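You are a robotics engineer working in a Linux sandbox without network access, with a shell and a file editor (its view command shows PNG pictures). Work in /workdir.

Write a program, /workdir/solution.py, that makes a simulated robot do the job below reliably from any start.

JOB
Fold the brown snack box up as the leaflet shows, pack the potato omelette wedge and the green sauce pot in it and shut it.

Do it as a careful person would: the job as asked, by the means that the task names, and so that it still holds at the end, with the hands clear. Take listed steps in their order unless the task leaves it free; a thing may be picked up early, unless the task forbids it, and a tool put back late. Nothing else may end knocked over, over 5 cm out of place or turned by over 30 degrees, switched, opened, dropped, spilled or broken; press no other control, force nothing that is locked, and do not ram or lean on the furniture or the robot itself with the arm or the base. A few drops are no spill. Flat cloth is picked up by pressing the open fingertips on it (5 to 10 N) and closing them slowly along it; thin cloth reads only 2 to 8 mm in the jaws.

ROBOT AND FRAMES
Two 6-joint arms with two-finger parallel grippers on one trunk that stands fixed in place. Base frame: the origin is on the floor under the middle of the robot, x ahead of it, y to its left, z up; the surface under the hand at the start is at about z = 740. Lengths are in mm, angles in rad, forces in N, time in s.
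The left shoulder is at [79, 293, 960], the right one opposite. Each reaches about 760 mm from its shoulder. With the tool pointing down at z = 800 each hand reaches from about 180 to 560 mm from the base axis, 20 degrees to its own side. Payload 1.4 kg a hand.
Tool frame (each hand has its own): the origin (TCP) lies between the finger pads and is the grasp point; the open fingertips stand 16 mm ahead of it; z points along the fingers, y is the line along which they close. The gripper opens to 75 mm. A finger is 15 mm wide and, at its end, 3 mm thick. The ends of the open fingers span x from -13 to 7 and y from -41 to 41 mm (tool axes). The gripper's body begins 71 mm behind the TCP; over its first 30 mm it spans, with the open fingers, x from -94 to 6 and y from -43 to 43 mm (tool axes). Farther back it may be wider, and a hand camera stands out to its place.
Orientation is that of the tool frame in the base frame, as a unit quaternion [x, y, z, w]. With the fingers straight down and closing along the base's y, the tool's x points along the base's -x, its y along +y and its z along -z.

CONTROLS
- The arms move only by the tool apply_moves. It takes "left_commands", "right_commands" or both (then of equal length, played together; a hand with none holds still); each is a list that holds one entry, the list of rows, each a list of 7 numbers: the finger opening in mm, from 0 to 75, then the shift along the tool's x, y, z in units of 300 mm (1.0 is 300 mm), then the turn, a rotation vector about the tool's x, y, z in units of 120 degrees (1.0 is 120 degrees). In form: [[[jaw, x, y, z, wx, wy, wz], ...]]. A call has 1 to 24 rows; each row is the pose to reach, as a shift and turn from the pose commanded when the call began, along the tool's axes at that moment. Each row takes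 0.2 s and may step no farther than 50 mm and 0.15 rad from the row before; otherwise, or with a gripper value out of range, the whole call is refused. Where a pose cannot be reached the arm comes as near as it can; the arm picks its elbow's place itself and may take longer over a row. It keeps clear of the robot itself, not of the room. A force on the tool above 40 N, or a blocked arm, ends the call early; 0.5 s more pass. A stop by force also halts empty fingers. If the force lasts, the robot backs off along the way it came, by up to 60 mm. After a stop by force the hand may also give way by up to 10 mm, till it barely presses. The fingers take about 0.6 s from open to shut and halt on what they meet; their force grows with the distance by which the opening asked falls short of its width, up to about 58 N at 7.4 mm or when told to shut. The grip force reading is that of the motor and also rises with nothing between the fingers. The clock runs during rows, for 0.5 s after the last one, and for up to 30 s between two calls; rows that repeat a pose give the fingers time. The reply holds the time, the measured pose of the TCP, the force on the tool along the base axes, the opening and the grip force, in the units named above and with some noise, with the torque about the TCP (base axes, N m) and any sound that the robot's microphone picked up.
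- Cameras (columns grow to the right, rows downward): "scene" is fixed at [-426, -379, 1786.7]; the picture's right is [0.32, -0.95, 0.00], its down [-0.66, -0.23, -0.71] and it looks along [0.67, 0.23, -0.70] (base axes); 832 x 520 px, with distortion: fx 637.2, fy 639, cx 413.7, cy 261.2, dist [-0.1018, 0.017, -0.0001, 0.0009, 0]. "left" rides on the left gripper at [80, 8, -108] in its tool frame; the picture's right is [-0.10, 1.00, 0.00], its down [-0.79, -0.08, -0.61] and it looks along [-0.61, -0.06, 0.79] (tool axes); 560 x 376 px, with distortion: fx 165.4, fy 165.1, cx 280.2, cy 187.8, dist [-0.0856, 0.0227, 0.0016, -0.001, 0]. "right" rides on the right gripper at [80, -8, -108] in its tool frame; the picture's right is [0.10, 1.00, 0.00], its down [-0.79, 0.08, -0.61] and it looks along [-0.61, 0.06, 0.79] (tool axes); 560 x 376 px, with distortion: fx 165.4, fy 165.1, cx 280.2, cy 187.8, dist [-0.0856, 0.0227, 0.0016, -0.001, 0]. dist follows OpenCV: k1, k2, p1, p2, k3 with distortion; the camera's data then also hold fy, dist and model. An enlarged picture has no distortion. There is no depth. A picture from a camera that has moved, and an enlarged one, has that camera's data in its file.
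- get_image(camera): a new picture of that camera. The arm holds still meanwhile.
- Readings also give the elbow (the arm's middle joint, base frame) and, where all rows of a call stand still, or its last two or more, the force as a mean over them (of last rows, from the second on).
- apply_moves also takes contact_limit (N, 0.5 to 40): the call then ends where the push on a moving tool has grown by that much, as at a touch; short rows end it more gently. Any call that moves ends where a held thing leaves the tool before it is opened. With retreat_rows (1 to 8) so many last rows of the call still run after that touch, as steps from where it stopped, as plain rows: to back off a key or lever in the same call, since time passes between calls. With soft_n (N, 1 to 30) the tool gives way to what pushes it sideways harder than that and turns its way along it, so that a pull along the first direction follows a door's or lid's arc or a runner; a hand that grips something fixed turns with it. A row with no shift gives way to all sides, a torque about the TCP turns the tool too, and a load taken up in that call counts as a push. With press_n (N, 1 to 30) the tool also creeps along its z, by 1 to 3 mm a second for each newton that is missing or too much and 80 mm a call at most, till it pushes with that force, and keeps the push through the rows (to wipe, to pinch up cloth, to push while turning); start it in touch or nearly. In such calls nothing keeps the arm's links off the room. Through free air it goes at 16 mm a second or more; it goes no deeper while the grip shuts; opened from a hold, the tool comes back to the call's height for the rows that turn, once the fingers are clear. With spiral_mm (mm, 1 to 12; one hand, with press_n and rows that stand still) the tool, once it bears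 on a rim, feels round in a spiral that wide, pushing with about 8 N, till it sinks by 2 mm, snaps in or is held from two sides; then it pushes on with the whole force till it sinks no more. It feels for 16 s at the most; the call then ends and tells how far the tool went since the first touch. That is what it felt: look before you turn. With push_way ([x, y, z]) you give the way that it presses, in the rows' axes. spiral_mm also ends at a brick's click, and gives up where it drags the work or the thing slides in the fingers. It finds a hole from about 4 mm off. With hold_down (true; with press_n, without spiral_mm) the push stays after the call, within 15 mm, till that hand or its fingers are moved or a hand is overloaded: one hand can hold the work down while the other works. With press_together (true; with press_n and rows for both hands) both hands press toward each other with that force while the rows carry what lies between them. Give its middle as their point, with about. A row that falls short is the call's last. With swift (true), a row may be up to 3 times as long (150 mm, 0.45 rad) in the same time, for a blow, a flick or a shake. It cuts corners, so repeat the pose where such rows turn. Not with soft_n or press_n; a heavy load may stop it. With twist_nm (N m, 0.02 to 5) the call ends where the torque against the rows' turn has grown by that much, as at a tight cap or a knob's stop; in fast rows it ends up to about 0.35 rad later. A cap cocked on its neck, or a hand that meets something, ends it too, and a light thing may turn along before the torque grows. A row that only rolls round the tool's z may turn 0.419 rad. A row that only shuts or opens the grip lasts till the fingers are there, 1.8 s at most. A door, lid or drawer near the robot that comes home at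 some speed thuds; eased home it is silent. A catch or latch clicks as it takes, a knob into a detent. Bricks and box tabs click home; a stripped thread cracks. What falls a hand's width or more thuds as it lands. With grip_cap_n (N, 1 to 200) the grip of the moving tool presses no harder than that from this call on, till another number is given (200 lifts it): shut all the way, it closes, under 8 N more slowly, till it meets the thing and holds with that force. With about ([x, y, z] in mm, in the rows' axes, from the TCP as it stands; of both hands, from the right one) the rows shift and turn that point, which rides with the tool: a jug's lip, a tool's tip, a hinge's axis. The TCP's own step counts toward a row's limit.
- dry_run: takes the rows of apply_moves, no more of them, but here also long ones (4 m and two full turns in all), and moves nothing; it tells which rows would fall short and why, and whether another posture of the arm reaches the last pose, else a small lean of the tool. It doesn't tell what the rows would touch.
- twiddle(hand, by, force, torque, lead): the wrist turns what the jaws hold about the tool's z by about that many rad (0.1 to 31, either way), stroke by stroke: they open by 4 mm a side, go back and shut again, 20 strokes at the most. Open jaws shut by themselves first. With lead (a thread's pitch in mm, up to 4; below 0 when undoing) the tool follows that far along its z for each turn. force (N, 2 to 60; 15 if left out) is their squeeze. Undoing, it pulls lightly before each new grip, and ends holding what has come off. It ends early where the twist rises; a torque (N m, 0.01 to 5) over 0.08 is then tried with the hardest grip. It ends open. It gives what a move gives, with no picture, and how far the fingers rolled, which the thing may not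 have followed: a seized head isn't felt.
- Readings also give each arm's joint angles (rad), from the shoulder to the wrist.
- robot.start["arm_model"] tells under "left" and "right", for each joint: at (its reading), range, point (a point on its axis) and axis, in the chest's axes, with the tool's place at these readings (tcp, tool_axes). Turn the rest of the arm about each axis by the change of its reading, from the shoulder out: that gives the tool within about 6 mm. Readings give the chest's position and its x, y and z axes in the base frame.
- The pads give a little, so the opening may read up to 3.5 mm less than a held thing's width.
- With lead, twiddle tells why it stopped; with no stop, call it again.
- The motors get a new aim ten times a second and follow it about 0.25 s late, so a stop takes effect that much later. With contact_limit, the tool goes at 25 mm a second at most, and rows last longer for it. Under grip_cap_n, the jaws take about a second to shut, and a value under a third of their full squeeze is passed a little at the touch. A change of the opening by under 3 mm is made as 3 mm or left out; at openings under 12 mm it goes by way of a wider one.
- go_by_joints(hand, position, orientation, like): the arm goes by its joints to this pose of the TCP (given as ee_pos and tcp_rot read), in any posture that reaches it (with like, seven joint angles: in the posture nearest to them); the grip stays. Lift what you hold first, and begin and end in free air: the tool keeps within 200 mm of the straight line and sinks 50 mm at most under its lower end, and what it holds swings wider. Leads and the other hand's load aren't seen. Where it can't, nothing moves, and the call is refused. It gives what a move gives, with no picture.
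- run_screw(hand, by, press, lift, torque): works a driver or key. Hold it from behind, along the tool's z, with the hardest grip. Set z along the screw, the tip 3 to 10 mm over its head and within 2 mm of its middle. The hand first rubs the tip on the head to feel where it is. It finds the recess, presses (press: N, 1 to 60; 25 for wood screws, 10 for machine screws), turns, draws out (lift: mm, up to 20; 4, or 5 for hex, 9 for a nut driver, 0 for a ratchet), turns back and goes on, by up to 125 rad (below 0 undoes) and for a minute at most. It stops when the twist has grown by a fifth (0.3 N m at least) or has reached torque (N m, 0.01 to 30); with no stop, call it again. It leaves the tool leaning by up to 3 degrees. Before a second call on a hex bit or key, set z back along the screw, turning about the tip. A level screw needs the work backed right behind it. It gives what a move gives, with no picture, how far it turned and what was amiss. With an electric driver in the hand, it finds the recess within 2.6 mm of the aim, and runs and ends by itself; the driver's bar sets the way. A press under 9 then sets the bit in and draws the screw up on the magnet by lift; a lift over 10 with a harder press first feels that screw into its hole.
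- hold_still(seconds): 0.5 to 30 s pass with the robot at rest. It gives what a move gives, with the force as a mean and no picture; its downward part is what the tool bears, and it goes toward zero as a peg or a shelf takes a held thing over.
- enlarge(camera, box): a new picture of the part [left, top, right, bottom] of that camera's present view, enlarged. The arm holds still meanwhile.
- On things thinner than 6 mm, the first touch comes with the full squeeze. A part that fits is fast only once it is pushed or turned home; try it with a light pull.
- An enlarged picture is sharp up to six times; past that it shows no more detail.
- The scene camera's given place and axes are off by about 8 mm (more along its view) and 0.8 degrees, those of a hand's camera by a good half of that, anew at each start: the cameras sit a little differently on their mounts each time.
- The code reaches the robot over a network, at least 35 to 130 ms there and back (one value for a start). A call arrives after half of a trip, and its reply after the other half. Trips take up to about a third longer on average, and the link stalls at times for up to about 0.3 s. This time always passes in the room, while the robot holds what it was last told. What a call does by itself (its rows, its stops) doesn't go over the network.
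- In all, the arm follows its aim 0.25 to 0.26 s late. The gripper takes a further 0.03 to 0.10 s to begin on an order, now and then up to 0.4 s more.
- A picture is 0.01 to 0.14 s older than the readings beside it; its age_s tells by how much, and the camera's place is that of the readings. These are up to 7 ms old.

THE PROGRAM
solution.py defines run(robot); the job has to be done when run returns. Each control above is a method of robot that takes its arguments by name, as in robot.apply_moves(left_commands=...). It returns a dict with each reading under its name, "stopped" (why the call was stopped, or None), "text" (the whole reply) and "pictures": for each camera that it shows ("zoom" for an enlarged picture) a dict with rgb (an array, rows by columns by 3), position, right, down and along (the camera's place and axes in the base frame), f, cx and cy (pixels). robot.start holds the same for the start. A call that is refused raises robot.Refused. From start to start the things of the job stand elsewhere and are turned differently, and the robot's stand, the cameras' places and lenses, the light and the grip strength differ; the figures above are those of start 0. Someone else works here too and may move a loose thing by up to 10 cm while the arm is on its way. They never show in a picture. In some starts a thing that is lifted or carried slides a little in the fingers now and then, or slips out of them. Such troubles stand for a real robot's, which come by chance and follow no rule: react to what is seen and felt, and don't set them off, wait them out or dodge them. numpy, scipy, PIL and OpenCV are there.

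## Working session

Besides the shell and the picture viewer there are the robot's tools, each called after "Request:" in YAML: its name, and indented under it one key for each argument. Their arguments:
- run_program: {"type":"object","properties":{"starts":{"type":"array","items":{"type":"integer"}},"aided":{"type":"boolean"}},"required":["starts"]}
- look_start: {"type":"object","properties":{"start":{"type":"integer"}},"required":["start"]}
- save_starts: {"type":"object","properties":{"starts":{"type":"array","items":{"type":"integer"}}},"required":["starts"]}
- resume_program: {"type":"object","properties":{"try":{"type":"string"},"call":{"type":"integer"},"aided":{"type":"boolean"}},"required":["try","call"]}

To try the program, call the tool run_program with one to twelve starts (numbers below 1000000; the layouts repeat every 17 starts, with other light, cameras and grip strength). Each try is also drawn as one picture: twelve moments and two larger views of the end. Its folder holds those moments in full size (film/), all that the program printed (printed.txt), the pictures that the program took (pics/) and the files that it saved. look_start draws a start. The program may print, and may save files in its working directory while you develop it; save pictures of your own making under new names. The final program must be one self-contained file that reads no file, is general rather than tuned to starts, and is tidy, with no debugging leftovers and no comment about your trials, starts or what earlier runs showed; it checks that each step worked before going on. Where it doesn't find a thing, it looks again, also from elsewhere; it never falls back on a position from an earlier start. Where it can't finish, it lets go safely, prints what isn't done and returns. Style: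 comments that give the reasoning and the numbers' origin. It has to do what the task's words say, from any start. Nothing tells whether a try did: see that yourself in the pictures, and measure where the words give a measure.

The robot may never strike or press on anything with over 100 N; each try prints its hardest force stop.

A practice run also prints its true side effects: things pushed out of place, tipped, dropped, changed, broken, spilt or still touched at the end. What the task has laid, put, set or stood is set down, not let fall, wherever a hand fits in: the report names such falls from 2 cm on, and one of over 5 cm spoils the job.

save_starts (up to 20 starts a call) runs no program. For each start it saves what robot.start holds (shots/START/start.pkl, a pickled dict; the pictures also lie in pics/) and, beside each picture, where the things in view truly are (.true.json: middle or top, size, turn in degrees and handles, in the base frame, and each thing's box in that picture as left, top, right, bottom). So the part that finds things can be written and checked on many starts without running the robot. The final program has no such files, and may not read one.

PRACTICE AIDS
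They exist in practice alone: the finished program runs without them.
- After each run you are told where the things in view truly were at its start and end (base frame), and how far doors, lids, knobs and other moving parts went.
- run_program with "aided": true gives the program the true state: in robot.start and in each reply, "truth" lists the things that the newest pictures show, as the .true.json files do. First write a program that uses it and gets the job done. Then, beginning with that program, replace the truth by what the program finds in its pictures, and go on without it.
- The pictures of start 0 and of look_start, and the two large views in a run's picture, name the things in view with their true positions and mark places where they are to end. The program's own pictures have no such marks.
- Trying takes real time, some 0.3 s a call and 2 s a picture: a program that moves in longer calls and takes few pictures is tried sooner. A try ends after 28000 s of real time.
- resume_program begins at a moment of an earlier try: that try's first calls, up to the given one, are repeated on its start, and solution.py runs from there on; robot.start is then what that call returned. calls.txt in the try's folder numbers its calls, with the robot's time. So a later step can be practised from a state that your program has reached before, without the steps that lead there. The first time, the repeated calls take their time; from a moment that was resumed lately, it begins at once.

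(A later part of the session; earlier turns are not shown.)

Request:
run_program:
  starts: [177,178,180,181,183,184,189,204,208,196]

```text
start 177: the program ran to its end; ended at 1106 s after 446 calls; force stops 0; side effects: none; picture: runs/084_start177/film.png
truly, at the start (base frame, mm): brown snack box middle [402.0, -202.0, 741.0], turned 162.0 degrees; potato omelette wedge middle [491.0, 206.0, 752.0], turned 57.0 degrees; brown snack box inside top [402.0, -203.0, 742.0], turned 162.0 degrees; green sauce pot middle [445.0, 81.0, 752.0], turned 163.0 degrees; brown snack box right side wall middle [296.0, -166.0, 741.0], turned to -0.0 degrees (shut 90.0, open 0.0); brown snack box back wall middle [373.0, -290.0, 741.0], turned to -0.0 degrees (shut 90.0, open 0.0); brown snack box right ear middle [324.0, -82.0, 741.0], turned to -0.0 degrees (shut 90.0, open 0.0); brown snack box front wall middle [431.0, -113.0, 741.0], turned to -0.0 degrees (shut 90.0, open 0.0); brown snack box lid middle [344.0, -375.0, 741.0], turned to -0.0 degrees (shut 90.0, open 0.0); brown snack box wall top middle [442.0, -82.0, 741.0], turned to -0.0 degrees (shut 90.0, open 0.0); brown snack box left side wall middle [508.0, -237.0, 741.0], turned to -0.0 degrees (shut 90.0, open 0.0); brown snack box inner wall middle [452.0, -50.0, 741.0], turned to -0.0 degrees (shut 90.0, open 0.0); brown snack box left ear middle [536.0, -152.0, 741.0], turned to -0.0 degrees (shut 90.0, open 0.0); brown snack box lid flap middle [318.0, -456.0, 741.0], turned to 0.0 degrees (shut 90.0, open 0.0); raw quail middle [371.0, 728.0, 771.0], turned -87.0 degrees; wooden spit handle middle [480.0, 720.0, 753.0], turned -90.0 degrees
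truly, at the end (base frame, mm): brown snack box middle [410.0, -49.0, 741.0], turned 154.0 degrees; brown snack box back wall middle [383.0, -105.0, 772.0], turned to 91.1 degrees (shut 90.0, open 0.0); brown snack box lid middle [409.0, -52.0, 800.0], turned to 91.7 degrees (shut 90.0, open 0.0); brown snack box left side wall middle [483.0, -85.0, 772.0], turned to 89.7 degrees (shut 90.0, open 0.0); brown snack box right side wall middle [337.0, -14.0, 772.0], turned to 89.6 degrees (shut 90.0, open 0.0); brown snack box wall top middle [436.0, 5.0, 803.0], turned to 85.3 degrees (shut 90.0, open 0.0); brown snack box front wall middle [437.0, 7.0, 772.0], turned to 89.6 degrees (shut 90.0, open 0.0); brown snack box lid flap middle [431.0, -6.0, 771.0], turned to 102.8 degrees (shut 90.0, open 0.0); brown snack box inner wall middle [435.0, 2.0, 773.0], turned to 94.0 degrees (shut 90.0, open 0.0)
truly, parts that move: brown snack box right side wall turns from 90 (shut) to 0 (open) degrees: -0 at the start, -0 to 149.3 on the way, 89.6 at the end; brown snack box back wall turns from 90 (shut) to 0 (open) degrees: -0 at the start, -1 to 91.4 on the way, 91.1 at the end; brown snack box right ear turns from 90 (shut) to 0 (open) degrees: -0 at the start, -18.3 to 164.3 on the way, 89.6 at the end; brown snack box front wall turns from 90 (shut) to 0 (open) degrees: -0 at the start, -0.1 to 90.5 on the way, 89.6 at the end; brown snack box lid turns from 90 (shut) to 0 (open) degrees: -0 at the start, -29 to 91.7 on the way, 91.7 at the end; brown snack box wall top turns from 90 (shut) to 0 (open) degrees: -0 at the start, -0.2 to 89.9 on the way, 85.3 at the end; brown snack box left side wall turns from 90 (shut) to 0 (open) degrees: -0 at the start, -0 to 156.2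 on the way, 89.7 at the end; brown snack box inner wall turns from 90 (shut) to 0 (open) degrees: -0 at the start, -0 to 140.2 on the way, 94 at the end
Done.

start 178: the program ran to its end; ended at 1138 s after 463 calls; force stops 0; side effects: none; picture: runs/084_start178/film.png
truly, at the start (base frame, mm): brown snack box middle [432.0, -111.0, 741.0], turned 177.0 degrees; potato omelette wedge middle [556.0, 153.0, 752.0], turned -171.0 degrees; brown snack box inside top [432.0, -112.0, 742.0], turned 177.0 degrees; green sauce pot middle [393.0, 127.0, 752.0], turned 123.0 degrees; brown snack box right side wall middle [320.0, -105.0, 741.0], turned to -0.0 degrees (shut 90.0, open 0.0); brown snack box right ear middle [325.0, -16.0, 741.0], turned to -0.0 degrees (shut 90.0, open 0.0); brown snack box back wall middle [427.0, -204.0, 741.0], turned to -0.0 degrees (shut 90.0, open 0.0); brown snack box front wall middle [437.0, -18.0, 741.0], turned to -0.0 degrees (shut 90.0, open 0.0); brown snack box wall top middle [438.0, 16.0, 741.0], turned to -0.0 degrees (shut 90.0, open 0.0); brown snack box inner wall middle [440.0, 49.0, 741.0], turned to -0.0 degrees (shut 90.0, open 0.0); brown snack box lid middle [422.0, -293.0, 741.0], turned to -0.0 degrees (shut 90.0, open 0.0); brown snack box left side wall middle [544.0, -116.0, 741.0], turned to -0.0 degrees (shut 90.0, open 0.0); brown snack box left ear middle [548.0, -27.0, 741.0], turned to -0.0 degrees (shut 90.0, open 0.0); raw quail middle [420.0, 678.0, 771.0], turned -87.0 degrees; brown snack box lid flap middle [418.0, -378.0, 741.0], turned to 0.0 degrees (shut 90.0, open 0.0); wooden spit handle middle [530.0, 670.0, 753.0], turned -90.0 degrees
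truly, at the end (base frame, mm): brown snack box middle [419.0, -87.0, 741.0], turned 146.0 degrees; brown snack box back wall middle [385.0, -138.0, 772.0], turned to 91.1 degrees (shut 90.0, open 0.0); brown snack box lid middle [418.0, -89.0, 801.0], turned to 90.9 degrees (shut 90.0, open 0.0); brown snack box left side wall middle [486.0, -133.0, 772.0], turned to 90.3 degrees (shut 90.0, open 0.0); brown snack box right side wall middle [353.0, -42.0, 772.0], turned to 90.7 degrees (shut 90.0, open 0.0); brown snack box wall top middle [453.0, -38.0, 803.0], turned to 87.7 degrees (shut 90.0, open 0.0); brown snack box lid flap middle [447.0, -47.0, 773.0], turned to 103.0 degrees (shut 90.0, open 0.0); brown snack box inner wall middle [451.0, -40.0, 773.0], turned to 91.6 degrees (shut 90.0, open 0.0); brown snack box front wall middle [454.0, -36.0, 772.0], turned to 89.6 degrees (shut 90.0, open 0.0)
truly, parts that move: brown snack box right side wall turns from 90 (shut) to 0 (open) degrees: -0 at the start, -0 to 150 on the way, 90.7 at the end; brown snack box right ear turns from 90 (shut) to 0 (open) degrees: -0 at the start, -20.2 to 162.5 on the way, 89.6 at the end; brown snack box back wall turns from 90 (shut) to 0 (open) degrees: -0 at the start, -1.1 to 91.5 on the way, 91.1 at the end; brown snack box front wall turns from 90 (shut) to 0 (open) degrees: -0 at the start, -0.1 to 90.5 on the way, 89.6 at the end; brown snack box wall top turns from 90 (shut) to 0 (open) degrees: -0 at the start, -0 to 91.2 on the way, 87.7 at the end; brown snack box inner wall turns from 90 (shut) to 0 (open) degrees: -0 at the start, -0 to 140.6 on the way, 91.6 at the end; brown snack box lid turns from 90 (shut) to 0 (open) degrees: -0 at the start, -28.6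 to 90.9 on the way, 90.9 at the end; brown snack box left side wall turns from 90 (shut) to 0 (open) degrees: -0 at the start, -0 to 153.5 on the way, 90.3 at the end
Done.

start 180: the program ran to its end; ended at 1048 s after 460 calls; force stops 0; side effects: none; picture: runs/084_start180/film.png
truly, at the start (base frame, mm): brown snack box middle [429.0, -144.0, 741.0], turned 150.0 degrees; potato omelette wedge middle [667.0, 98.0, 752.0], turned 39.0 degrees; brown snack box inside top [428.0, -145.0, 742.0], turned 150.0 degrees; green sauce pot middle [485.0, 135.0, 752.0], turned -53.0 degrees; brown snack box right side wall middle [331.0, -88.0, 741.0], turned to -0.0 degrees (shut 90.0, open 0.0); brown snack box back wall middle [383.0, -225.0, 741.0], turned to -0.0 degrees (shut 90.0, open 0.0); brown snack box right ear middle [375.0, -11.0, 741.0], turned to -0.0 degrees (shut 90.0, open 0.0); brown snack box lid middle [339.0, -303.0, 741.0], turned to -0.0 degrees (shut 90.0, open 0.0); brown snack box front wall middle [475.0, -62.0, 741.0], turned to -0.0 degrees (shut 90.0, open 0.0); brown snack box wall top middle [491.0, -33.0, 741.0], turned to -0.0 degrees (shut 90.0, open 0.0); brown snack box left side wall middle [526.0, -199.0, 741.0], turned to -0.0 degrees (shut 90.0, open 0.0); brown snack box inner wall middle [507.0, -5.0, 741.0], turned to -0.0 degrees (shut 90.0, open 0.0); brown snack box lid flap middle [297.0, -377.0, 741.0], turned to 0.0 degrees (shut 90.0, open 0.0); brown snack box left ear middle [570.0, -121.0, 741.0], turned to -0.0 degrees (shut 90.0, open 0.0)
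truly, at the end (base frame, mm): brown snack box middle [410.0, -50.0, 741.0], turned 154.0 degrees; brown snack box back wall middle [383.0, -105.0, 772.0], turned to 91.1 degrees (shut 90.0, open 0.0); brown snack box lid middle [409.0, -52.0, 800.0], turned to 91.6 degrees (shut 90.0, open 0.0); brown snack box left side wall middle [483.0, -85.0, 772.0], turned to 89.7 degrees (shut 90.0, open 0.0); brown snack box wall top middle [436.0, 4.0, 803.0], turned to 87.3 degrees (shut 90.0, open 0.0); brown snack box right side wall middle [337.0, -15.0, 772.0], turned to 89.6 degrees (shut 90.0, open 0.0); brown snack box front wall middle [437.0, 6.0, 772.0], turned to 89.6 degrees (shut 90.0, open 0.0); brown snack box inner wall middle [435.0, 2.0, 773.0], turned to 92.0 degrees (shut 90.0, open 0.0); brown snack box lid flap middle [431.0, -6.0, 772.0], turned to 102.7 degrees (shut 90.0, open 0.0)
truly, parts that move: brown snack box right side wall turns from 90 (shut) to 0 (open) degrees: -0 at the start, -0 to 152.4 on the way, 89.6 at the end; brown snack box back wall turns from 90 (shut) to 0 (open) degrees: -0 at the start, -0.8 to 91.5 on the way, 91.1 at the end; brown snack box right ear turns from 90 (shut) to 0 (open) degrees: -0 at the start, -27.2 to 160.7 on the way, 89.6 at the end; brown snack box lid turns from 90 (shut) to 0 (open) degrees: -0 at the start, -28.2 to 91.6 on the way, 91.6 at the end; brown snack box front wall turns from 90 (shut) to 0 (open) degrees: -0 at the start, -0.1 to 90.4 on the way, 89.6 at the end; brown snack box wall top turns from 90 (shut) to 0 (open) degrees: -0 at the start, -0.3 to 91.7 on the way, 87.3 at the end; brown snack box left side wall turns from 90 (shut) to 0 (open) degrees: -0 at the start, -0 to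 154.5 on the way, 89.7 at the end; brown snack box inner wall turns from 90 (shut) to 0 (open) degrees: -0 at the start, -0 to 139.8 on the way, 92 at the end
pack pot: the pot is not where it was
pack wedge: the wedge is not where it was
Done.

start 181: the program ran to its end; ended at 1080 s after 457 calls; force stops 0; side effects: none; picture: runs/084_start181/film.png
truly, at the start (base frame, mm): brown snack box middle [351.0, -175.0, 741.0], turned 151.0 degrees; potato omelette wedge middle [581.0, -121.0, 752.0], turned 85.0 degrees; brown snack box inside top [350.0, -176.0, 742.0], turned 151.0 degrees; green sauce pot middle [357.0, 27.0, 754.0], turned -16.0 degrees; brown snack box back wall middle [305.0, -257.0, 741.0], turned to 0.0 degrees (shut 90.0, open 0.0); brown snack box lid middle [261.0, -335.0, 741.0], turned to 0.0 degrees (shut 90.0, open 0.0); brown snack box right side wall middle [253.0, -120.0, 741.0], turned to 0.0 degrees (shut 90.0, open 0.0); leaflet middle [431.0, -473.0, 873.0], turned -146.0 degrees; brown snack box left side wall middle [448.0, -231.0, 741.0], turned to -0.0 degrees (shut 90.0, open 0.0); brown snack box lid flap middle [219.0, -409.0, 741.0], turned to 0.0 degrees (shut 90.0, open 0.0); brown snack box front wall middle [397.0, -94.0, 741.0], turned to -0.0 degrees (shut 90.0, open 0.0); brown snack box right ear middle [297.0, -43.0, 741.0], turned to -0.0 degrees (shut 90.0, open 0.0); brown snack box left ear middle [492.0, -153.0, 741.0], turned to -0.0 degrees (shut 90.0, open 0.0); brown snack box wall top middle [413.0, -65.0, 741.0], turned to -0.0 degrees (shut 90.0, open 0.0); brown snack box inner wall middle [429.0, -36.0, 741.0], turned to -0.0 degrees (shut 90.0, open 0.0)
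truly, at the end (base frame, mm): brown snack box middle [398.0, -54.0, 741.0], turned 160.0 degrees; leaflet middle [431.0, -473.0, 873.0], turned -146.0 degrees; brown snack box back wall middle [377.0, -111.0, 772.0], turned to 91.2 degrees (shut 90.0, open 0.0); brown snack box lid middle [397.0, -56.0, 799.0], turned to 93.2 degrees (shut 90.0, open 0.0); brown snack box right side wall middle [321.0, -25.0, 772.0], turned to 88.7 degrees (shut 90.0, open 0.0); brown snack box left side wall middle [475.0, -82.0, 772.0], turned to 88.7 degrees (shut 90.0, open 0.0); brown snack box right ear middle [369.0, 20.0, 772.0], turned to 90.0 degrees (shut 90.0, open 0.0); brown snack box wall top middle [419.0, 3.0, 803.0], turned to 80.2 degrees (shut 90.0, open 0.0); brown snack box front wall middle [419.0, 5.0, 772.0], turned to 89.6 degrees (shut 90.0, open 0.0); brown snack box inner wall middle [418.0, 0.0, 773.0], turned to 99.1 degrees (shut 90.0, open 0.0)
truly, parts that move: brown snack box back wall turns from 90 (shut) to 0 (open) degrees: 0 at the start, -0.9 to 93.4 on the way, 91.2 at the end; brown snack box lid turns from 90 (shut) to 0 (open) degrees: 0 at the start, -30.8 to 93.2 on the way, 93.2 at the end; brown snack box right side wall turns from 90 (shut) to 0 (open) degrees: 0 at the start, 0 to 153.3 on the way, 88.7 at the end; brown snack box left side wall turns from 90 (shut) to 0 (open) degrees: -0 at the start, -0 to 155.9 on the way, 88.7 at the end; brown snack box lid flap turns from 90 (shut) to 0 (open) degrees: 0 at the start, 0 to 172 on the way, 105.1 at the end; brown snack box front wall turns from 90 (shut) to 0 (open) degrees: -0 at the start, -0.1 to 90.5 on the way, 89.6 at the end; brown snack box right ear turns from 90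 (shut) to 0 (open) degrees: -0 at the start, -27.5 to 159.9 on the way, 90 at the end; brown snack box left ear turns from 90 (shut) to 0 (open) degrees: -0 at the start, -38.6 to 155.5 on the way, 89.9 at the end
Done.

start 183: the program ran to its end; ended at 1018 s after 434 calls; force stops 0; side effects: none; picture: runs/084_start183/film.png
truly, at the start (base frame, mm): brown snack box middle [340.0, -87.0, 741.0], turned 136.0 degrees; potato omelette wedge middle [528.0, 88.0, 752.0], turned 19.0 degrees; brown snack box inside top [339.0, -87.0, 742.0], turned 136.0 degrees; green sauce pot middle [706.0, 96.0, 752.0], turned 118.0 degrees; brown snack box left side wall middle [420.0, -165.0, 741.0], turned to -0.0 degrees (shut 90.0, open 0.0); brown snack box back wall middle [274.0, -153.0, 741.0], turned to -0.0 degrees (shut 90.0, open 0.0); brown snack box left ear middle [482.0, -101.0, 741.0], turned to -0.0 degrees (shut 90.0, open 0.0); brown snack box lid middle [212.0, -217.0, 741.0], turned to -0.0 degrees (shut 90.0, open 0.0); brown snack box front wall middle [405.0, -20.0, 741.0], turned to -0.0 degrees (shut 90.0, open 0.0); brown snack box right ear middle [322.0, 55.0, 741.0], turned to -0.0 degrees (shut 90.0, open 0.0); brown snack box right side wall middle [259.0, -8.0, 741.0], turned to -0.0 degrees (shut 90.0, open 0.0); brown snack box wall top middle [428.0, 4.0, 741.0], turned to -0.0 degrees (shut 90.0, open 0.0); brown snack box inner wall middle [451.0, 28.0, 741.0], turned to -0.0 degrees (shut 90.0, open 0.0); brown snack box lid flap middle [152.0, -278.0, 741.0], turned to 0.0 degrees (shut 90.0, open 0.0); leaflet middle [439.0, -477.0, 873.0], turned -156.0 degrees
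truly, at the end (base frame, mm): brown snack box middle [398.0, -20.0, 741.0], turned 156.0 degrees; brown snack box inside top [398.0, -21.0, 742.0], turned 156.0 degrees; leaflet middle [439.0, -477.0, 873.0], turned -156.0 degrees; brown snack box back wall middle [373.0, -76.0, 772.0], turned to 91.2 degrees (shut 90.0, open 0.0); brown snack box right ear middle [375.0, 56.0, 772.0], turned to 89.6 degrees (shut 90.0, open 0.0); brown snack box wall top middle [422.0, 35.0, 803.0], turned to 86.2 degrees (shut 90.0, open 0.0); brown snack box lid middle [397.0, -22.0, 799.0], turned to 92.9 degrees (shut 90.0, open 0.0); brown snack box right side wall middle [324.0, 13.0, 772.0], turned to 90.0 degrees (shut 90.0, open 0.0); brown snack box front wall middle [423.0, 37.0, 772.0], turned to 89.6 degrees (shut 90.0, open 0.0); brown snack box inner wall middle [421.0, 33.0, 773.0], turned to 93.1 degrees (shut 90.0, open 0.0); brown snack box lid flap middle [417.0, 24.0, 769.0], turned to 103.4 degrees (shut 90.0, open 0.0); brown snack box left side wall middle [472.0, -52.0, 772.0], turned to 89.9 degrees (shut 90.0, open 0.0)
truly, parts that move: brown snack box left side wall turns from 90 (shut) to 0 (open) degrees: -0 at the start, -0 to 161.2 on the way, 89.9 at the end; brown snack box back wall turns from 90 (shut) to 0 (open) degrees: -0 at the start, -0.3 to 91.5 on the way, 91.2 at the end; brown snack box left ear turns from 90 (shut) to 0 (open) degrees: -0 at the start, -59.8 to 156.4 on the way, 89.6 at the end; brown snack box lid turns from 90 (shut) to 0 (open) degrees: -0 at the start, -29.4 to 92.9 on the way, 92.9 at the end; brown snack box front wall turns from 90 (shut) to 0 (open) degrees: -0 at the start, -0.1 to 90.5 on the way, 89.6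 at the end; brown snack box right ear turns from 90 (shut) to 0 (open) degrees: -0 at the start, -27.5 to 160.2 on the way, 89.6 at the end; brown snack box right side wall turns from 90 (shut) to 0 (open) degrees: -0 at the start, -0 to 153.4 on the way, 90 at the end; brown snack box wall top turns from 90 (shut) to 0 (open) degrees: -0 at the start, -0.1 to 89.8 on the way, 86.2 at the end
Done.

start 184: the program ran to its end; ended at 1054 s after 420 calls; force stops 0; side effects: none; picture: runs/084_start184/film.png
truly, at the start (base frame, mm): brown snack box middle [407.0, -211.0, 741.0], turned 145.0 degrees; potato omelette wedge middle [576.0, 106.0, 752.0], turned 57.0 degrees; brown snack box inside top [406.0, -212.0, 742.0], turned 145.0 degrees; green sauce pot middle [399.0, 167.0, 752.0], turned -35.0 degrees; raw quail middle [320.0, 678.0, 771.0], turned -87.0 degrees; wooden spit handle middle [430.0, 670.0, 753.0], turned -90.0 degrees; brown snack box right side wall middle [315.0, -146.0, 741.0], turned to -0.0 degrees (shut 90.0, open 0.0); brown snack box right ear middle [367.0, -73.0, 741.0], turned to -0.0 degrees (shut 90.0, open 0.0); brown snack box back wall middle [353.0, -287.0, 741.0], turned to -0.0 degrees (shut 90.0, open 0.0); brown snack box front wall middle [461.0, -134.0, 741.0], turned to -0.0 degrees (shut 90.0, open 0.0); brown snack box wall top middle [480.0, -107.0, 741.0], turned to -0.0 degrees (shut 90.0, open 0.0); brown snack box lid middle [301.0, -360.0, 741.0], turned to 0.0 degrees (shut 90.0, open 0.0); brown snack box inner wall middle [499.0, -80.0, 741.0], turned to -0.0 degrees (shut 90.0, open 0.0); brown snack box left side wall middle [498.0, -275.0, 741.0], turned to -0.0 degrees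 (shut 90.0, open 0.0); raw quail middle [320.0, 804.0, 771.0], turned -95.0 degrees; steel quail tray middle [320.0, 805.0, 747.0], turned -90.0 degrees
truly, at the end (base frame, mm): brown snack box middle [383.0, -18.0, 741.0], turned 155.0 degrees; brown snack box back wall middle [357.0, -74.0, 772.0], turned to 91.1 degrees (shut 90.0, open 0.0); brown snack box wall top middle [408.0, 37.0, 803.0], turned to 89.3 degrees (shut 90.0, open 0.0); brown snack box lid middle [382.0, -20.0, 799.0], turned to 92.5 degrees (shut 90.0, open 0.0); brown snack box front wall middle [409.0, 39.0, 772.0], turned to 89.6 degrees (shut 90.0, open 0.0); brown snack box right side wall middle [309.0, 16.0, 772.0], turned to 89.6 degrees (shut 90.0, open 0.0); brown snack box inner wall middle [407.0, 34.0, 772.0], turned to 90.0 degrees (shut 90.0, open 0.0); brown snack box left side wall middle [457.0, -52.0, 772.0], turned to 89.7 degrees (shut 90.0, open 0.0)
truly, parts that move: brown snack box right side wall turns from 90 (shut) to 0 (open) degrees: -0 at the start, -0 to 154.2 on the way, 89.6 at the end; brown snack box right ear turns from 90 (shut) to 0 (open) degrees: -0 at the start, -30.8 to 162.6 on the way, 89.6 at the end; brown snack box back wall turns from 90 (shut) to 0 (open) degrees: -0 at the start, -0.3 to 91.5 on the way, 91.1 at the end; brown snack box front wall turns from 90 (shut) to 0 (open) degrees: -0 at the start, -0.1 to 90.5 on the way, 89.6 at the end; brown snack box wall top turns from 90 (shut) to 0 (open) degrees: -0 at the start, -0.1 to 92.4 on the way, 89.3 at the end; brown snack box lid turns from 90 (shut) to 0 (open) degrees: 0 at the start, -28.4 to 92.5 on the way, 92.5 at the end; brown snack box inner wall turns from 90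 (shut) to 0 (open) degrees: -0 at the start, -0 to 140.4 on the way, 90 at the end; brown snack box left side wall turns from 90 (shut) to 0 (open) degrees: -0 at the start, -0 to 155.4 on the way, 89.7 at the end
Done.

start 189: the program ran to its end; ended at 1180 s after 498 calls; force stops 0; side effects: none; picture: runs/084_start189/film.png
truly, at the start (base frame, mm): brown snack box middle [471.0, -155.0, 741.0], turned -172.0 degrees; potato omelette wedge middle [572.0, 141.0, 752.0], turned 125.0 degrees; brown snack box inside top [471.0, -156.0, 742.0], turned -172.0 degrees; green sauce pot middle [442.0, 67.0, 752.0], turned 43.0 degrees; brown snack box right side wall middle [360.0, -170.0, 741.0], turned to -0.0 degrees (shut 90.0, open 0.0); brown snack box right ear middle [348.0, -82.0, 741.0], turned to -0.0 degrees (shut 90.0, open 0.0); raw quail middle [471.0, 728.0, 771.0], turned -87.0 degrees; brown snack box back wall middle [484.0, -247.0, 741.0], turned to -0.0 degrees (shut 90.0, open 0.0); brown snack box front wall middle [458.0, -62.0, 741.0], turned to -0.0 degrees (shut 90.0, open 0.0); brown snack box wall top middle [454.0, -29.0, 741.0], turned to -0.0 degrees (shut 90.0, open 0.0); brown snack box inner wall middle [449.0, 3.0, 741.0], turned to -0.0 degrees (shut 90.0, open 0.0); wooden spit handle middle [580.0, 720.0, 753.0], turned -90.0 degrees; brown snack box lid middle [496.0, -336.0, 741.0], turned to -0.0 degrees (shut 90.0, open 0.0); brown snack box left side wall middle [582.0, -139.0, 741.0], turned to -0.0 degrees (shut 90.0, open 0.0); raw quail middle [470.0, 854.0, 771.0], turned -95.0 degrees; brown snack box left ear middle [569.0, -51.0, 741.0], turned to -0.0 degrees (shut 90.0, open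 0.0)
truly, at the end (base frame, mm): brown snack box middle [495.0, -112.0, 741.0], turned 142.0 degrees; green sauce pot middle [464.0, -88.0, 754.0], turned 125.0 degrees; brown snack box back wall middle [457.0, -161.0, 772.0], turned to 91.3 degrees (shut 90.0, open 0.0); brown snack box lid middle [493.0, -114.0, 804.0], turned to 88.2 degrees (shut 90.0, open 0.0); brown snack box right side wall middle [431.0, -62.0, 772.0], turned to 90.4 degrees (shut 90.0, open 0.0); brown snack box left side wall middle [558.0, -162.0, 772.0], turned to 89.9 degrees (shut 90.0, open 0.0); brown snack box wall top middle [531.0, -65.0, 803.0], turned to 94.0 degrees (shut 90.0, open 0.0); brown snack box lid flap middle [526.0, -72.0, 778.0], turned to 102.8 degrees (shut 90.0, open 0.0); brown snack box inner wall middle [530.0, -67.0, 772.0], turned to 85.4 degrees (shut 90.0, open 0.0); brown snack box front wall middle [533.0, -63.0, 772.0], turned to 89.6 degrees (shut 90.0, open 0.0)
truly, parts that move: brown snack box right side wall turns from 90 (shut) to 0 (open) degrees: -0 at the start, -0 to 153.4 on the way, 90.4 at the end; brown snack box right ear turns from 90 (shut) to 0 (open) degrees: -0 at the start, -27.5 to 164.3 on the way, 89.6 at the end; brown snack box back wall turns from 90 (shut) to 0 (open) degrees: -0 at the start, -0.6 to 91.5 on the way, 91.3 at the end; brown snack box front wall turns from 90 (shut) to 0 (open) degrees: -0 at the start, -0 to 90.5 on the way, 89.6 at the end; brown snack box wall top turns from 90 (shut) to 0 (open) degrees: -0 at the start, -0 to 96.7 on the way, 94 at the end; brown snack box inner wall turns from 90 (shut) to 0 (open) degrees: -0 at the start, -0 to 132.4 on the way, 85.4 at the end; brown snack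 box lid turns from 90 (shut) to 0 (open) degrees: -0 at the start, -28.9 to 88.2 on the way, 88.2 at the end; brown snack box left side wall turns from 90 (shut) to 0 (open) degrees: -0 at the start, -0 to 154 on the way, 89.9 at the end
Done.

start 204: the program ran to its end; ended at 1209 s after 502 calls; force stops 0; side effects: none; picture: runs/084_start204/film.png
truly, at the start (base frame, mm): brown snack box middle [408.0, -17.0, 741.0], turned 139.0 degrees; potato omelette wedge middle [696.0, 28.0, 752.0], turned -152.0 degrees; brown snack box inside top [407.0, -18.0, 742.0], turned 139.0 degrees; green sauce pot middle [537.0, 131.0, 754.0], turned 98.0 degrees; brown snack box lid middle [288.0, -156.0, 741.0], turned to 0.0 degrees (shut 90.0, open 0.0); brown snack box back wall middle [347.0, -88.0, 741.0], turned to -0.0 degrees (shut 90.0, open 0.0); brown snack box lid flap middle [233.0, -220.0, 741.0], turned to 0.0 degrees (shut 90.0, open 0.0); brown snack box right ear middle [381.0, 123.0, 741.0], turned to -0.0 degrees (shut 90.0, open 0.0); brown snack box right side wall middle [323.0, 56.0, 741.0], turned to -0.0 degrees (shut 90.0, open 0.0); brown snack box left side wall middle [493.0, -90.0, 741.0], turned to -0.0 degrees (shut 90.0, open 0.0); brown snack box front wall middle [468.0, 54.0, 741.0], turned to -0.0 degrees (shut 90.0, open 0.0); brown snack box wall top middle [490.0, 79.0, 741.0], turned to -0.0 degrees (shut 90.0, open 0.0); brown snack box left ear middle [550.0, -22.0, 741.0], turned to -0.0 degrees (shut 90.0, open 0.0); brown snack box inner wall middle [512.0, 104.0, 741.0], turned to -0.0 degrees (shut 90.0, open 0.0); leaflet middle [520.0, -425.0, 873.0], turned -129.0 degrees
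truly, at the end (base frame, mm): brown snack box middle [374.0, -27.0, 741.0], turned 155.0 degrees; leaflet middle [520.0, -425.0, 873.0], turned -129.0 degrees; brown snack box back wall middle [349.0, -83.0, 772.0], turned to 91.0 degrees (shut 90.0, open 0.0); brown snack box lid middle [373.0, -30.0, 802.0], turned to 90.3 degrees (shut 90.0, open 0.0); brown snack box wall top middle [399.0, 27.0, 803.0], turned to 91.5 degrees (shut 90.0, open 0.0); brown snack box left side wall middle [448.0, -61.0, 772.0], turned to 89.9 degrees (shut 90.0, open 0.0); brown snack box front wall middle [400.0, 29.0, 772.0], turned to 89.6 degrees (shut 90.0, open 0.0); brown snack box inner wall middle [398.0, 25.0, 772.0], turned to 87.8 degrees (shut 90.0, open 0.0); brown snack box right side wall middle [301.0, 6.0, 772.0], turned to 90.1 degrees (shut 90.0, open 0.0)
truly, parts that move: brown snack box lid turns from 90 (shut) to 0 (open) degrees: 0 at the start, -28.3 to 90.3 on the way, 90.3 at the end; brown snack box back wall turns from 90 (shut) to 0 (open) degrees: -0 at the start, -0.4 to 91.5 on the way, 91 at the end; brown snack box lid flap turns from 90 (shut) to 0 (open) degrees: 0 at the start, 0 to 172 on the way, 102.8 at the end; brown snack box right ear turns from 90 (shut) to 0 (open) degrees: -0 at the start, -27.5 to 162 on the way, 89.6 at the end; brown snack box right side wall turns from 90 (shut) to 0 (open) degrees: -0 at the start, -0 to 153.1 on the way, 90.1 at the end; brown snack box left side wall turns from 90 (shut) to 0 (open) degrees: -0 at the start, -0 to 155.2 on the way, 89.9 at the end; brown snack box front wall turns from 90 (shut) to 0 (open) degrees: -0 at the start, -0.1 to 90.5 on the way, 89.6 at the end; brown snack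 box wall top turns from 90 (shut) to 0 (open) degrees: -0 at the start, -0.5 to 96.3 on the way, 91.5 at the end
pack wedge: the wedge had to be drawn nearer first
Done.

start 208: the program ran to its end; ended at 1235 s after 510 calls; force stops 0; side effects: none; picture: runs/084_start208/film.png
truly, at the start (base frame, mm): brown snack box middle [399.0, -251.0, 741.0], turned 132.0 degrees; potato omelette wedge middle [595.0, -5.0, 752.0], turned -109.0 degrees; brown snack box inside top [398.0, -251.0, 742.0], turned 132.0 degrees; green sauce pot middle [416.0, 73.0, 752.0], turned 107.0 degrees; brown snack box back wall middle [330.0, -313.0, 741.0], turned to -0.0 degrees (shut 90.0, open 0.0); brown snack box right side wall middle [325.0, -167.0, 741.0], turned to -0.0 degrees (shut 90.0, open 0.0); brown snack box front wall middle [469.0, -188.0, 741.0], turned to -0.0 degrees (shut 90.0, open 0.0); brown snack box right ear middle [391.0, -108.0, 741.0], turned to -0.0 degrees (shut 90.0, open 0.0); brown snack box lid middle [263.0, -372.0, 741.0], turned to -0.0 degrees (shut 90.0, open 0.0); brown snack box left side wall middle [474.0, -334.0, 741.0], turned to -0.0 degrees (shut 90.0, open 0.0); brown snack box wall top middle [494.0, -166.0, 741.0], turned to -0.0 degrees (shut 90.0, open 0.0); brown snack box left ear middle [540.0, -275.0, 741.0], turned to -0.0 degrees (shut 90.0, open 0.0); brown snack box inner wall middle [518.0, -144.0, 741.0], turned to -0.0 degrees (shut 90.0, open 0.0); brown snack box lid flap middle [200.0, -429.0, 741.0], turned to 0.0 degrees (shut 90.0, open 0.0); leaflet middle [626.0, -415.0, 873.0], turned -136.0 degrees
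truly, at the end (base frame, mm): brown snack box middle [400.0, -21.0, 741.0], turned 155.0 degrees; brown snack box back wall middle [374.0, -77.0, 772.0], turned to 91.0 degrees (shut 90.0, open 0.0); brown snack box lid middle [399.0, -23.0, 801.0], turned to 90.5 degrees (shut 90.0, open 0.0); brown snack box wall top middle [425.0, 33.0, 803.0], turned to 86.3 degrees (shut 90.0, open 0.0); leaflet middle [626.0, -415.0, 873.0], turned -136.0 degrees; brown snack box right side wall middle [326.0, 13.0, 772.0], turned to 89.8 degrees (shut 90.0, open 0.0); brown snack box front wall middle [426.0, 36.0, 772.0], turned to 89.6 degrees (shut 90.0, open 0.0); brown snack box left side wall middle [473.0, -55.0, 772.0], turned to 89.9 degrees (shut 90.0, open 0.0); brown snack box inner wall middle [424.0, 31.0, 773.0], turned to 93.0 degrees (shut 90.0, open 0.0)
truly, parts that move: brown snack box back wall turns from 90 (shut) to 0 (open) degrees: -0 at the start, -0.3 to 91.5 on the way, 91 at the end; brown snack box right side wall turns from 90 (shut) to 0 (open) degrees: -0 at the start, -0 to 149.4 on the way, 89.8 at the end; brown snack box front wall turns from 90 (shut) to 0 (open) degrees: -0 at the start, -0.1 to 90.5 on the way, 89.6 at the end; brown snack box right ear turns from 90 (shut) to 0 (open) degrees: -0 at the start, -18.6 to 161.1 on the way, 89.6 at the end; brown snack box lid turns from 90 (shut) to 0 (open) degrees: -0 at the start, -28.4 to 90.5 on the way, 90.5 at the end; brown snack box left side wall turns from 90 (shut) to 0 (open) degrees: -0 at the start, -0 to 155.3 on the way, 89.9 at the end; brown snack box wall top turns from 90 (shut) to 0 (open) degrees: -0 at the start, -0.2 to 91 on the way, 86.3 at the end; brown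 snack box left ear turns from 90 (shut) to 0 (open) degrees: -0 at the start, -35.7 to 157.2 on the way, 89.6 at the end
Done.

start 196: the program ran to its end; ended at 1223 s after 497 calls; force stops 0; side effects: none; picture: runs/084_start196/film.png
truly, at the start (base frame, mm): brown snack box middle [354.0, -129.0, 741.0], turned 170.0 degrees; potato omelette wedge middle [604.0, 15.0, 752.0], turned -131.0 degrees; brown snack box inside top [354.0, -130.0, 742.0], turned 170.0 degrees; green sauce pot middle [493.0, 136.0, 752.0], turned -4.0 degrees; brown snack box back wall middle [339.0, -221.0, 741.0], turned to -0.0 degrees (shut 90.0, open 0.0); brown snack box lid middle [324.0, -309.0, 741.0], turned to -0.0 degrees (shut 90.0, open 0.0); brown snack box right side wall middle [244.0, -110.0, 741.0], turned to -0.0 degrees (shut 90.0, open 0.0); brown snack box left side wall middle [465.0, -148.0, 741.0], turned to -0.0 degrees (shut 90.0, open 0.0); brown snack box front wall middle [370.0, -37.0, 741.0], turned to -0.0 degrees (shut 90.0, open 0.0); leaflet middle [588.0, -264.0, 873.0], turned -125.0 degrees; brown snack box lid flap middle [310.0, -393.0, 741.0], turned to 0.0 degrees (shut 90.0, open 0.0); brown snack box right ear middle [259.0, -23.0, 741.0], turned to -0.0 degrees (shut 90.0, open 0.0); brown snack box left ear middle [479.0, -60.0, 741.0], turned to -0.0 degrees (shut 90.0, open 0.0); brown snack box wall top middle [376.0, -4.0, 741.0], turned to -0.0 degrees (shut 90.0, open 0.0); brown snack box inner wall middle [381.0, 28.0, 741.0], turned to -0.0 degrees (shut 90.0, open 0.0)
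truly, at the end (base frame, mm): brown snack box middle [288.0, -22.0, 741.0], turned 173.0 degrees; brown snack box inside top [287.0, -23.0, 742.0], turned 173.0 degrees; brown snack box back wall middle [280.0, -83.0, 772.0], turned to 91.1 degrees (shut 90.0, open 0.0); brown snack box wall top middle [295.0, 38.0, 803.0], turned to 88.2 degrees (shut 90.0, open 0.0); leaflet middle [588.0, -264.0, 873.0], turned -125.0 degrees; brown snack box lid middle [287.0, -24.0, 801.0], turned to 90.4 degrees (shut 90.0, open 0.0); brown snack box front wall middle [296.0, 40.0, 772.0], turned to 89.5 degrees (shut 90.0, open 0.0); brown snack box right ear middle [244.0, 44.0, 772.0], turned to 89.6 degrees (shut 90.0, open 0.0); brown snack box inner wall middle [295.0, 35.0, 773.0], turned to 91.2 degrees (shut 90.0, open 0.0); brown snack box lid flap middle [294.0, 27.0, 774.0], turned to 102.8 degrees (shut 90.0, open 0.0); brown snack box left side wall middle [368.0, -32.0, 772.0], turned to 89.7 degrees (shut 90.0, open 0.0); brown snack box right side wall middle [207.0, -12.0, 772.0], turned to 89.7 degrees (shut 90.0, open 0.0)
truly, parts that move: brown snack box back wall turns from 90 (shut) to 0 (open) degrees: -0 at the start, -0.2 to 91.5 on the way, 91.1 at the end; brown snack box lid turns from 90 (shut) to 0 (open) degrees: -0 at the start, -28.9 to 90.4 on the way, 90.4 at the end; brown snack box right side wall turns from 90 (shut) to 0 (open) degrees: -0 at the start, -0 to 153.3 on the way, 89.7 at the end; brown snack box left side wall turns from 90 (shut) to 0 (open) degrees: -0 at the start, -0 to 155.4 on the way, 89.7 at the end; brown snack box front wall turns from 90 (shut) to 0 (open) degrees: -0 at the start, -0.1 to 90.4 on the way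, 89.5 at the end; brown snack box lid flap turns from 90 (shut) to 0 (open) degrees: 0 at the start, 0 to 172 on the way, 102.8 at the end; brown snack box right ear turns from 90 (shut) to 0 (open) degrees: -0 at the start, -27.5 to 162.6 on the way, 89.6 at the end; brown snack box left ear turns from 90 (shut) to 0 (open) degrees: -0 at the start, -36.6 to 156.9 on the way, 89.6 at the end
Done.
```

```bash
cd /workdir; python - <<'E'
import glob,cv2,numpy as np
rows=[]
for r in sorted(glob.glob('runs/084_*')):
    P=sorted(p for p in glob.glob(r+'/pics/*.png') if 'scene' not in p)
    # the picture among the last 16 that shows most of the green label
    def green(p):
        im=cv2.imread(p).astype(int); return ((im[...,1]-im[...,2]>12)&(im[...,1]-im[...,0]>25)).sum()
    c=P[-14:-9]; p=max(c,key=green); im=cv2.imread(p)
    m=((im[...,1].astype(int)-im[...,2]>12)&(im[...,1].astype(int)-im[...,0]>25)); y,x=np.argwhere(m).mean(0).astype(int) if m.any() else (188,280)
    im=cv2.copyMakeBorder(im,90,90,90,90,0)[y:y+180,x:x+180]; im=cv2.resize(im,(300,300),interpolation=cv2.INTER_CUBIC)
    cv2.putText(im,r[-3:]+' '+p.split('/')[-1],(4,16),0,.5,(0,0,255),1); rows.append(im)
cv2.imwrite('v.png',np.vstack([np.hstack(rows[:5]),np.hstack(rows[5:])]))
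E
```

```text
(no output)
```

View /workdir/v.png

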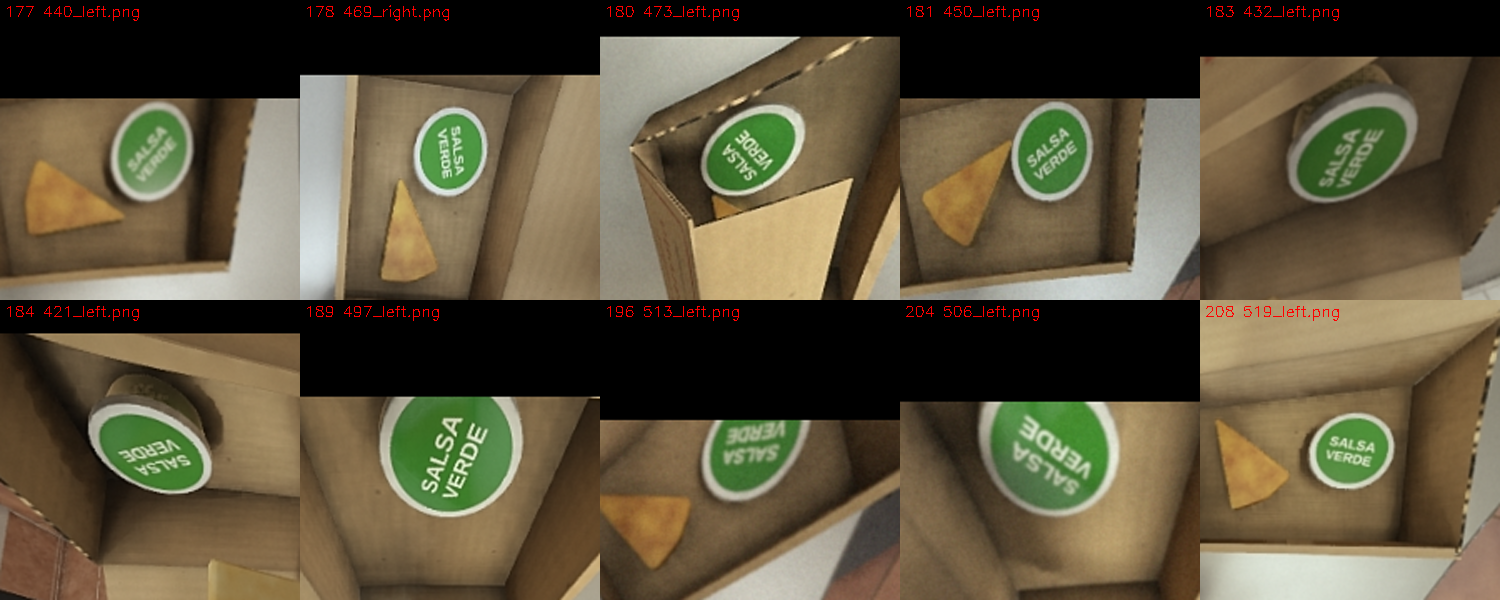

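```bash
cd /workdir; python - <<'E'
import glob,cv2,numpy as np
rows=[]
for s in (180,183,184,189,204):
    P=sorted(p for p in glob.glob(f'runs/084_start{s}/pics/*.png') if 'scene' not in p); row=[]
    for p in P[-13:-8]:
        im=cv2.resize(cv2.imread(p),(336,226),interpolation=cv2.INTER_AREA); cv2.putText(im,f'{s} '+p.split('/')[-1],(4,16),0,.5,(0,0,255),1); row.append(im)
    rows.append(np.hstack(row))
cv2.imwrite('v.png',np.vstack(rows))
E
```

```text
(no output)
```

View /workdir/v.png

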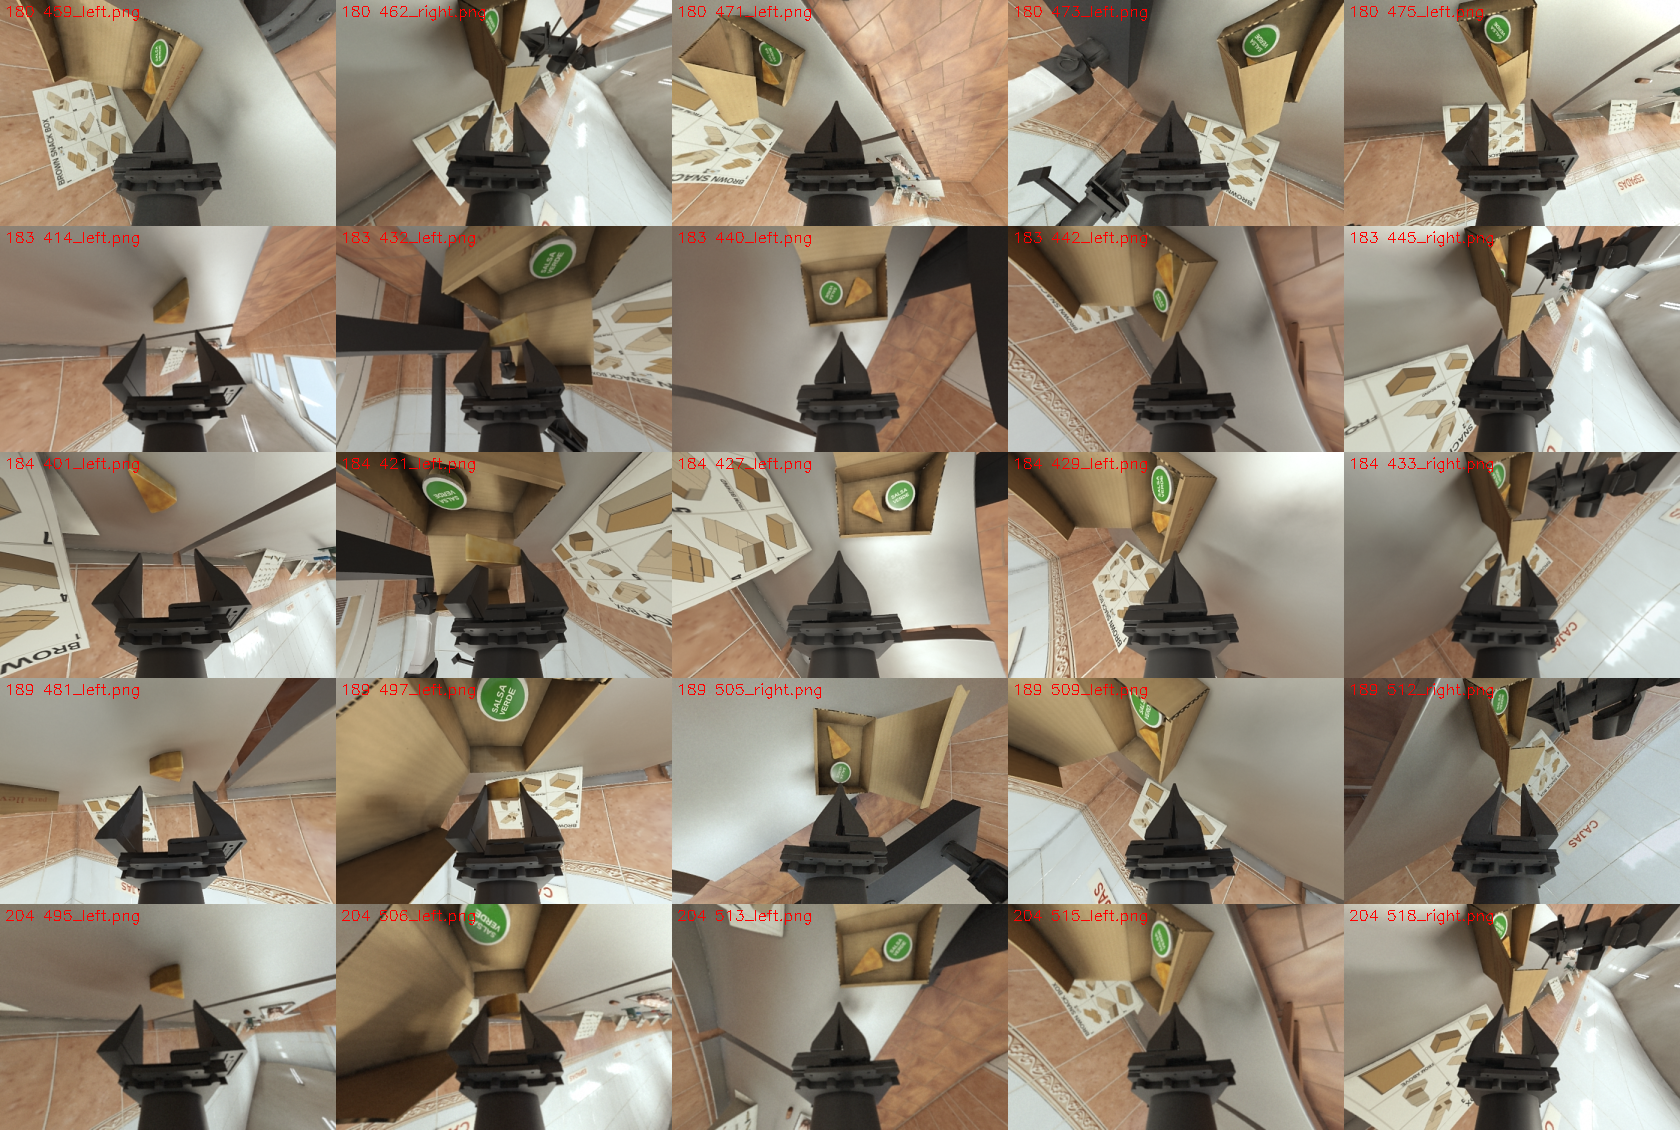

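View /workdir/runs/084_start189/film.png

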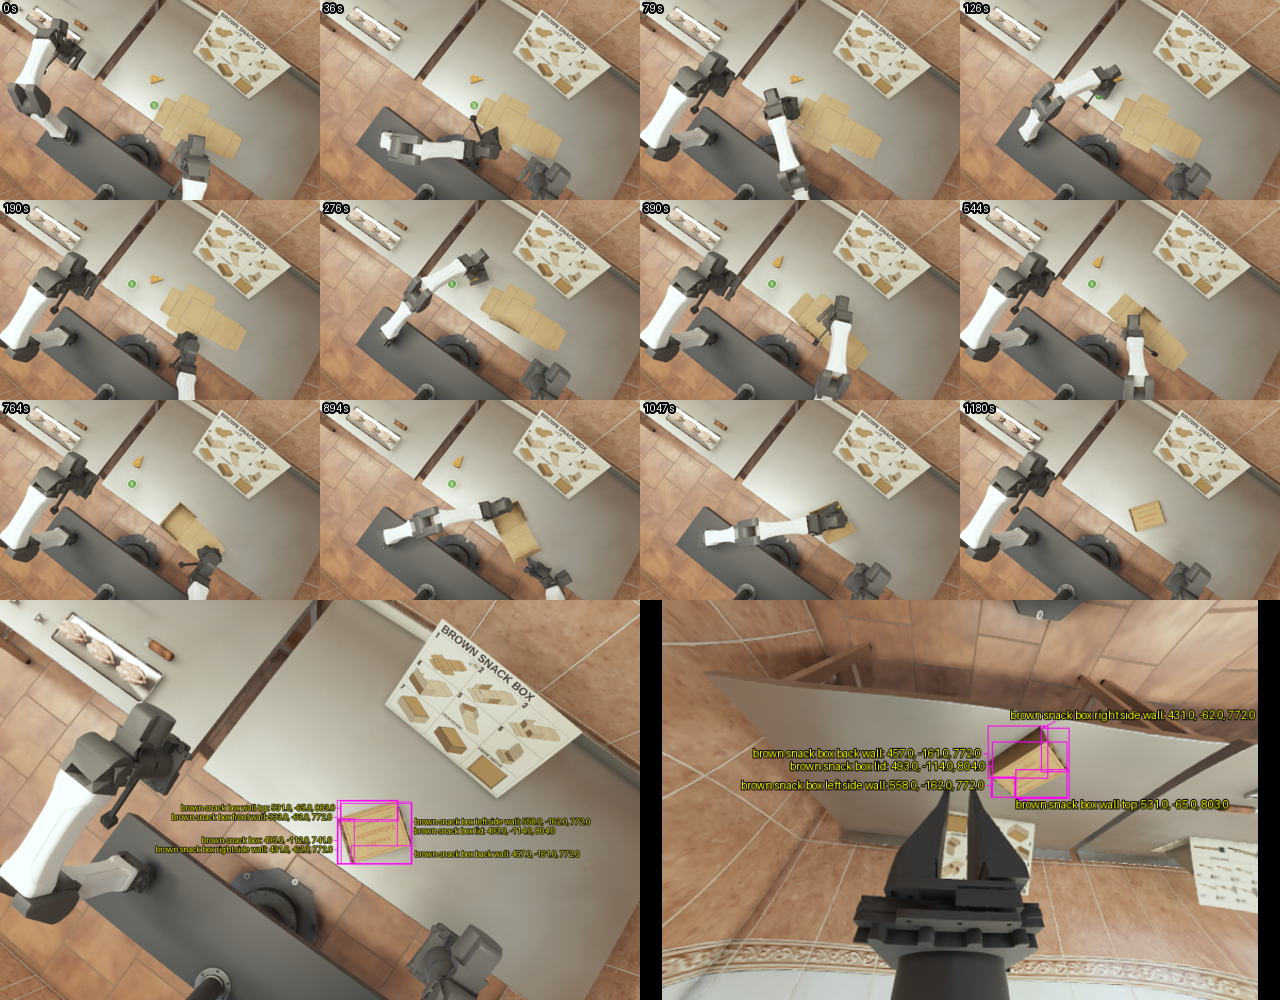

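```bash
cd /workdir; cmp solution.py final_084.py && echo same
```

```text
same
```

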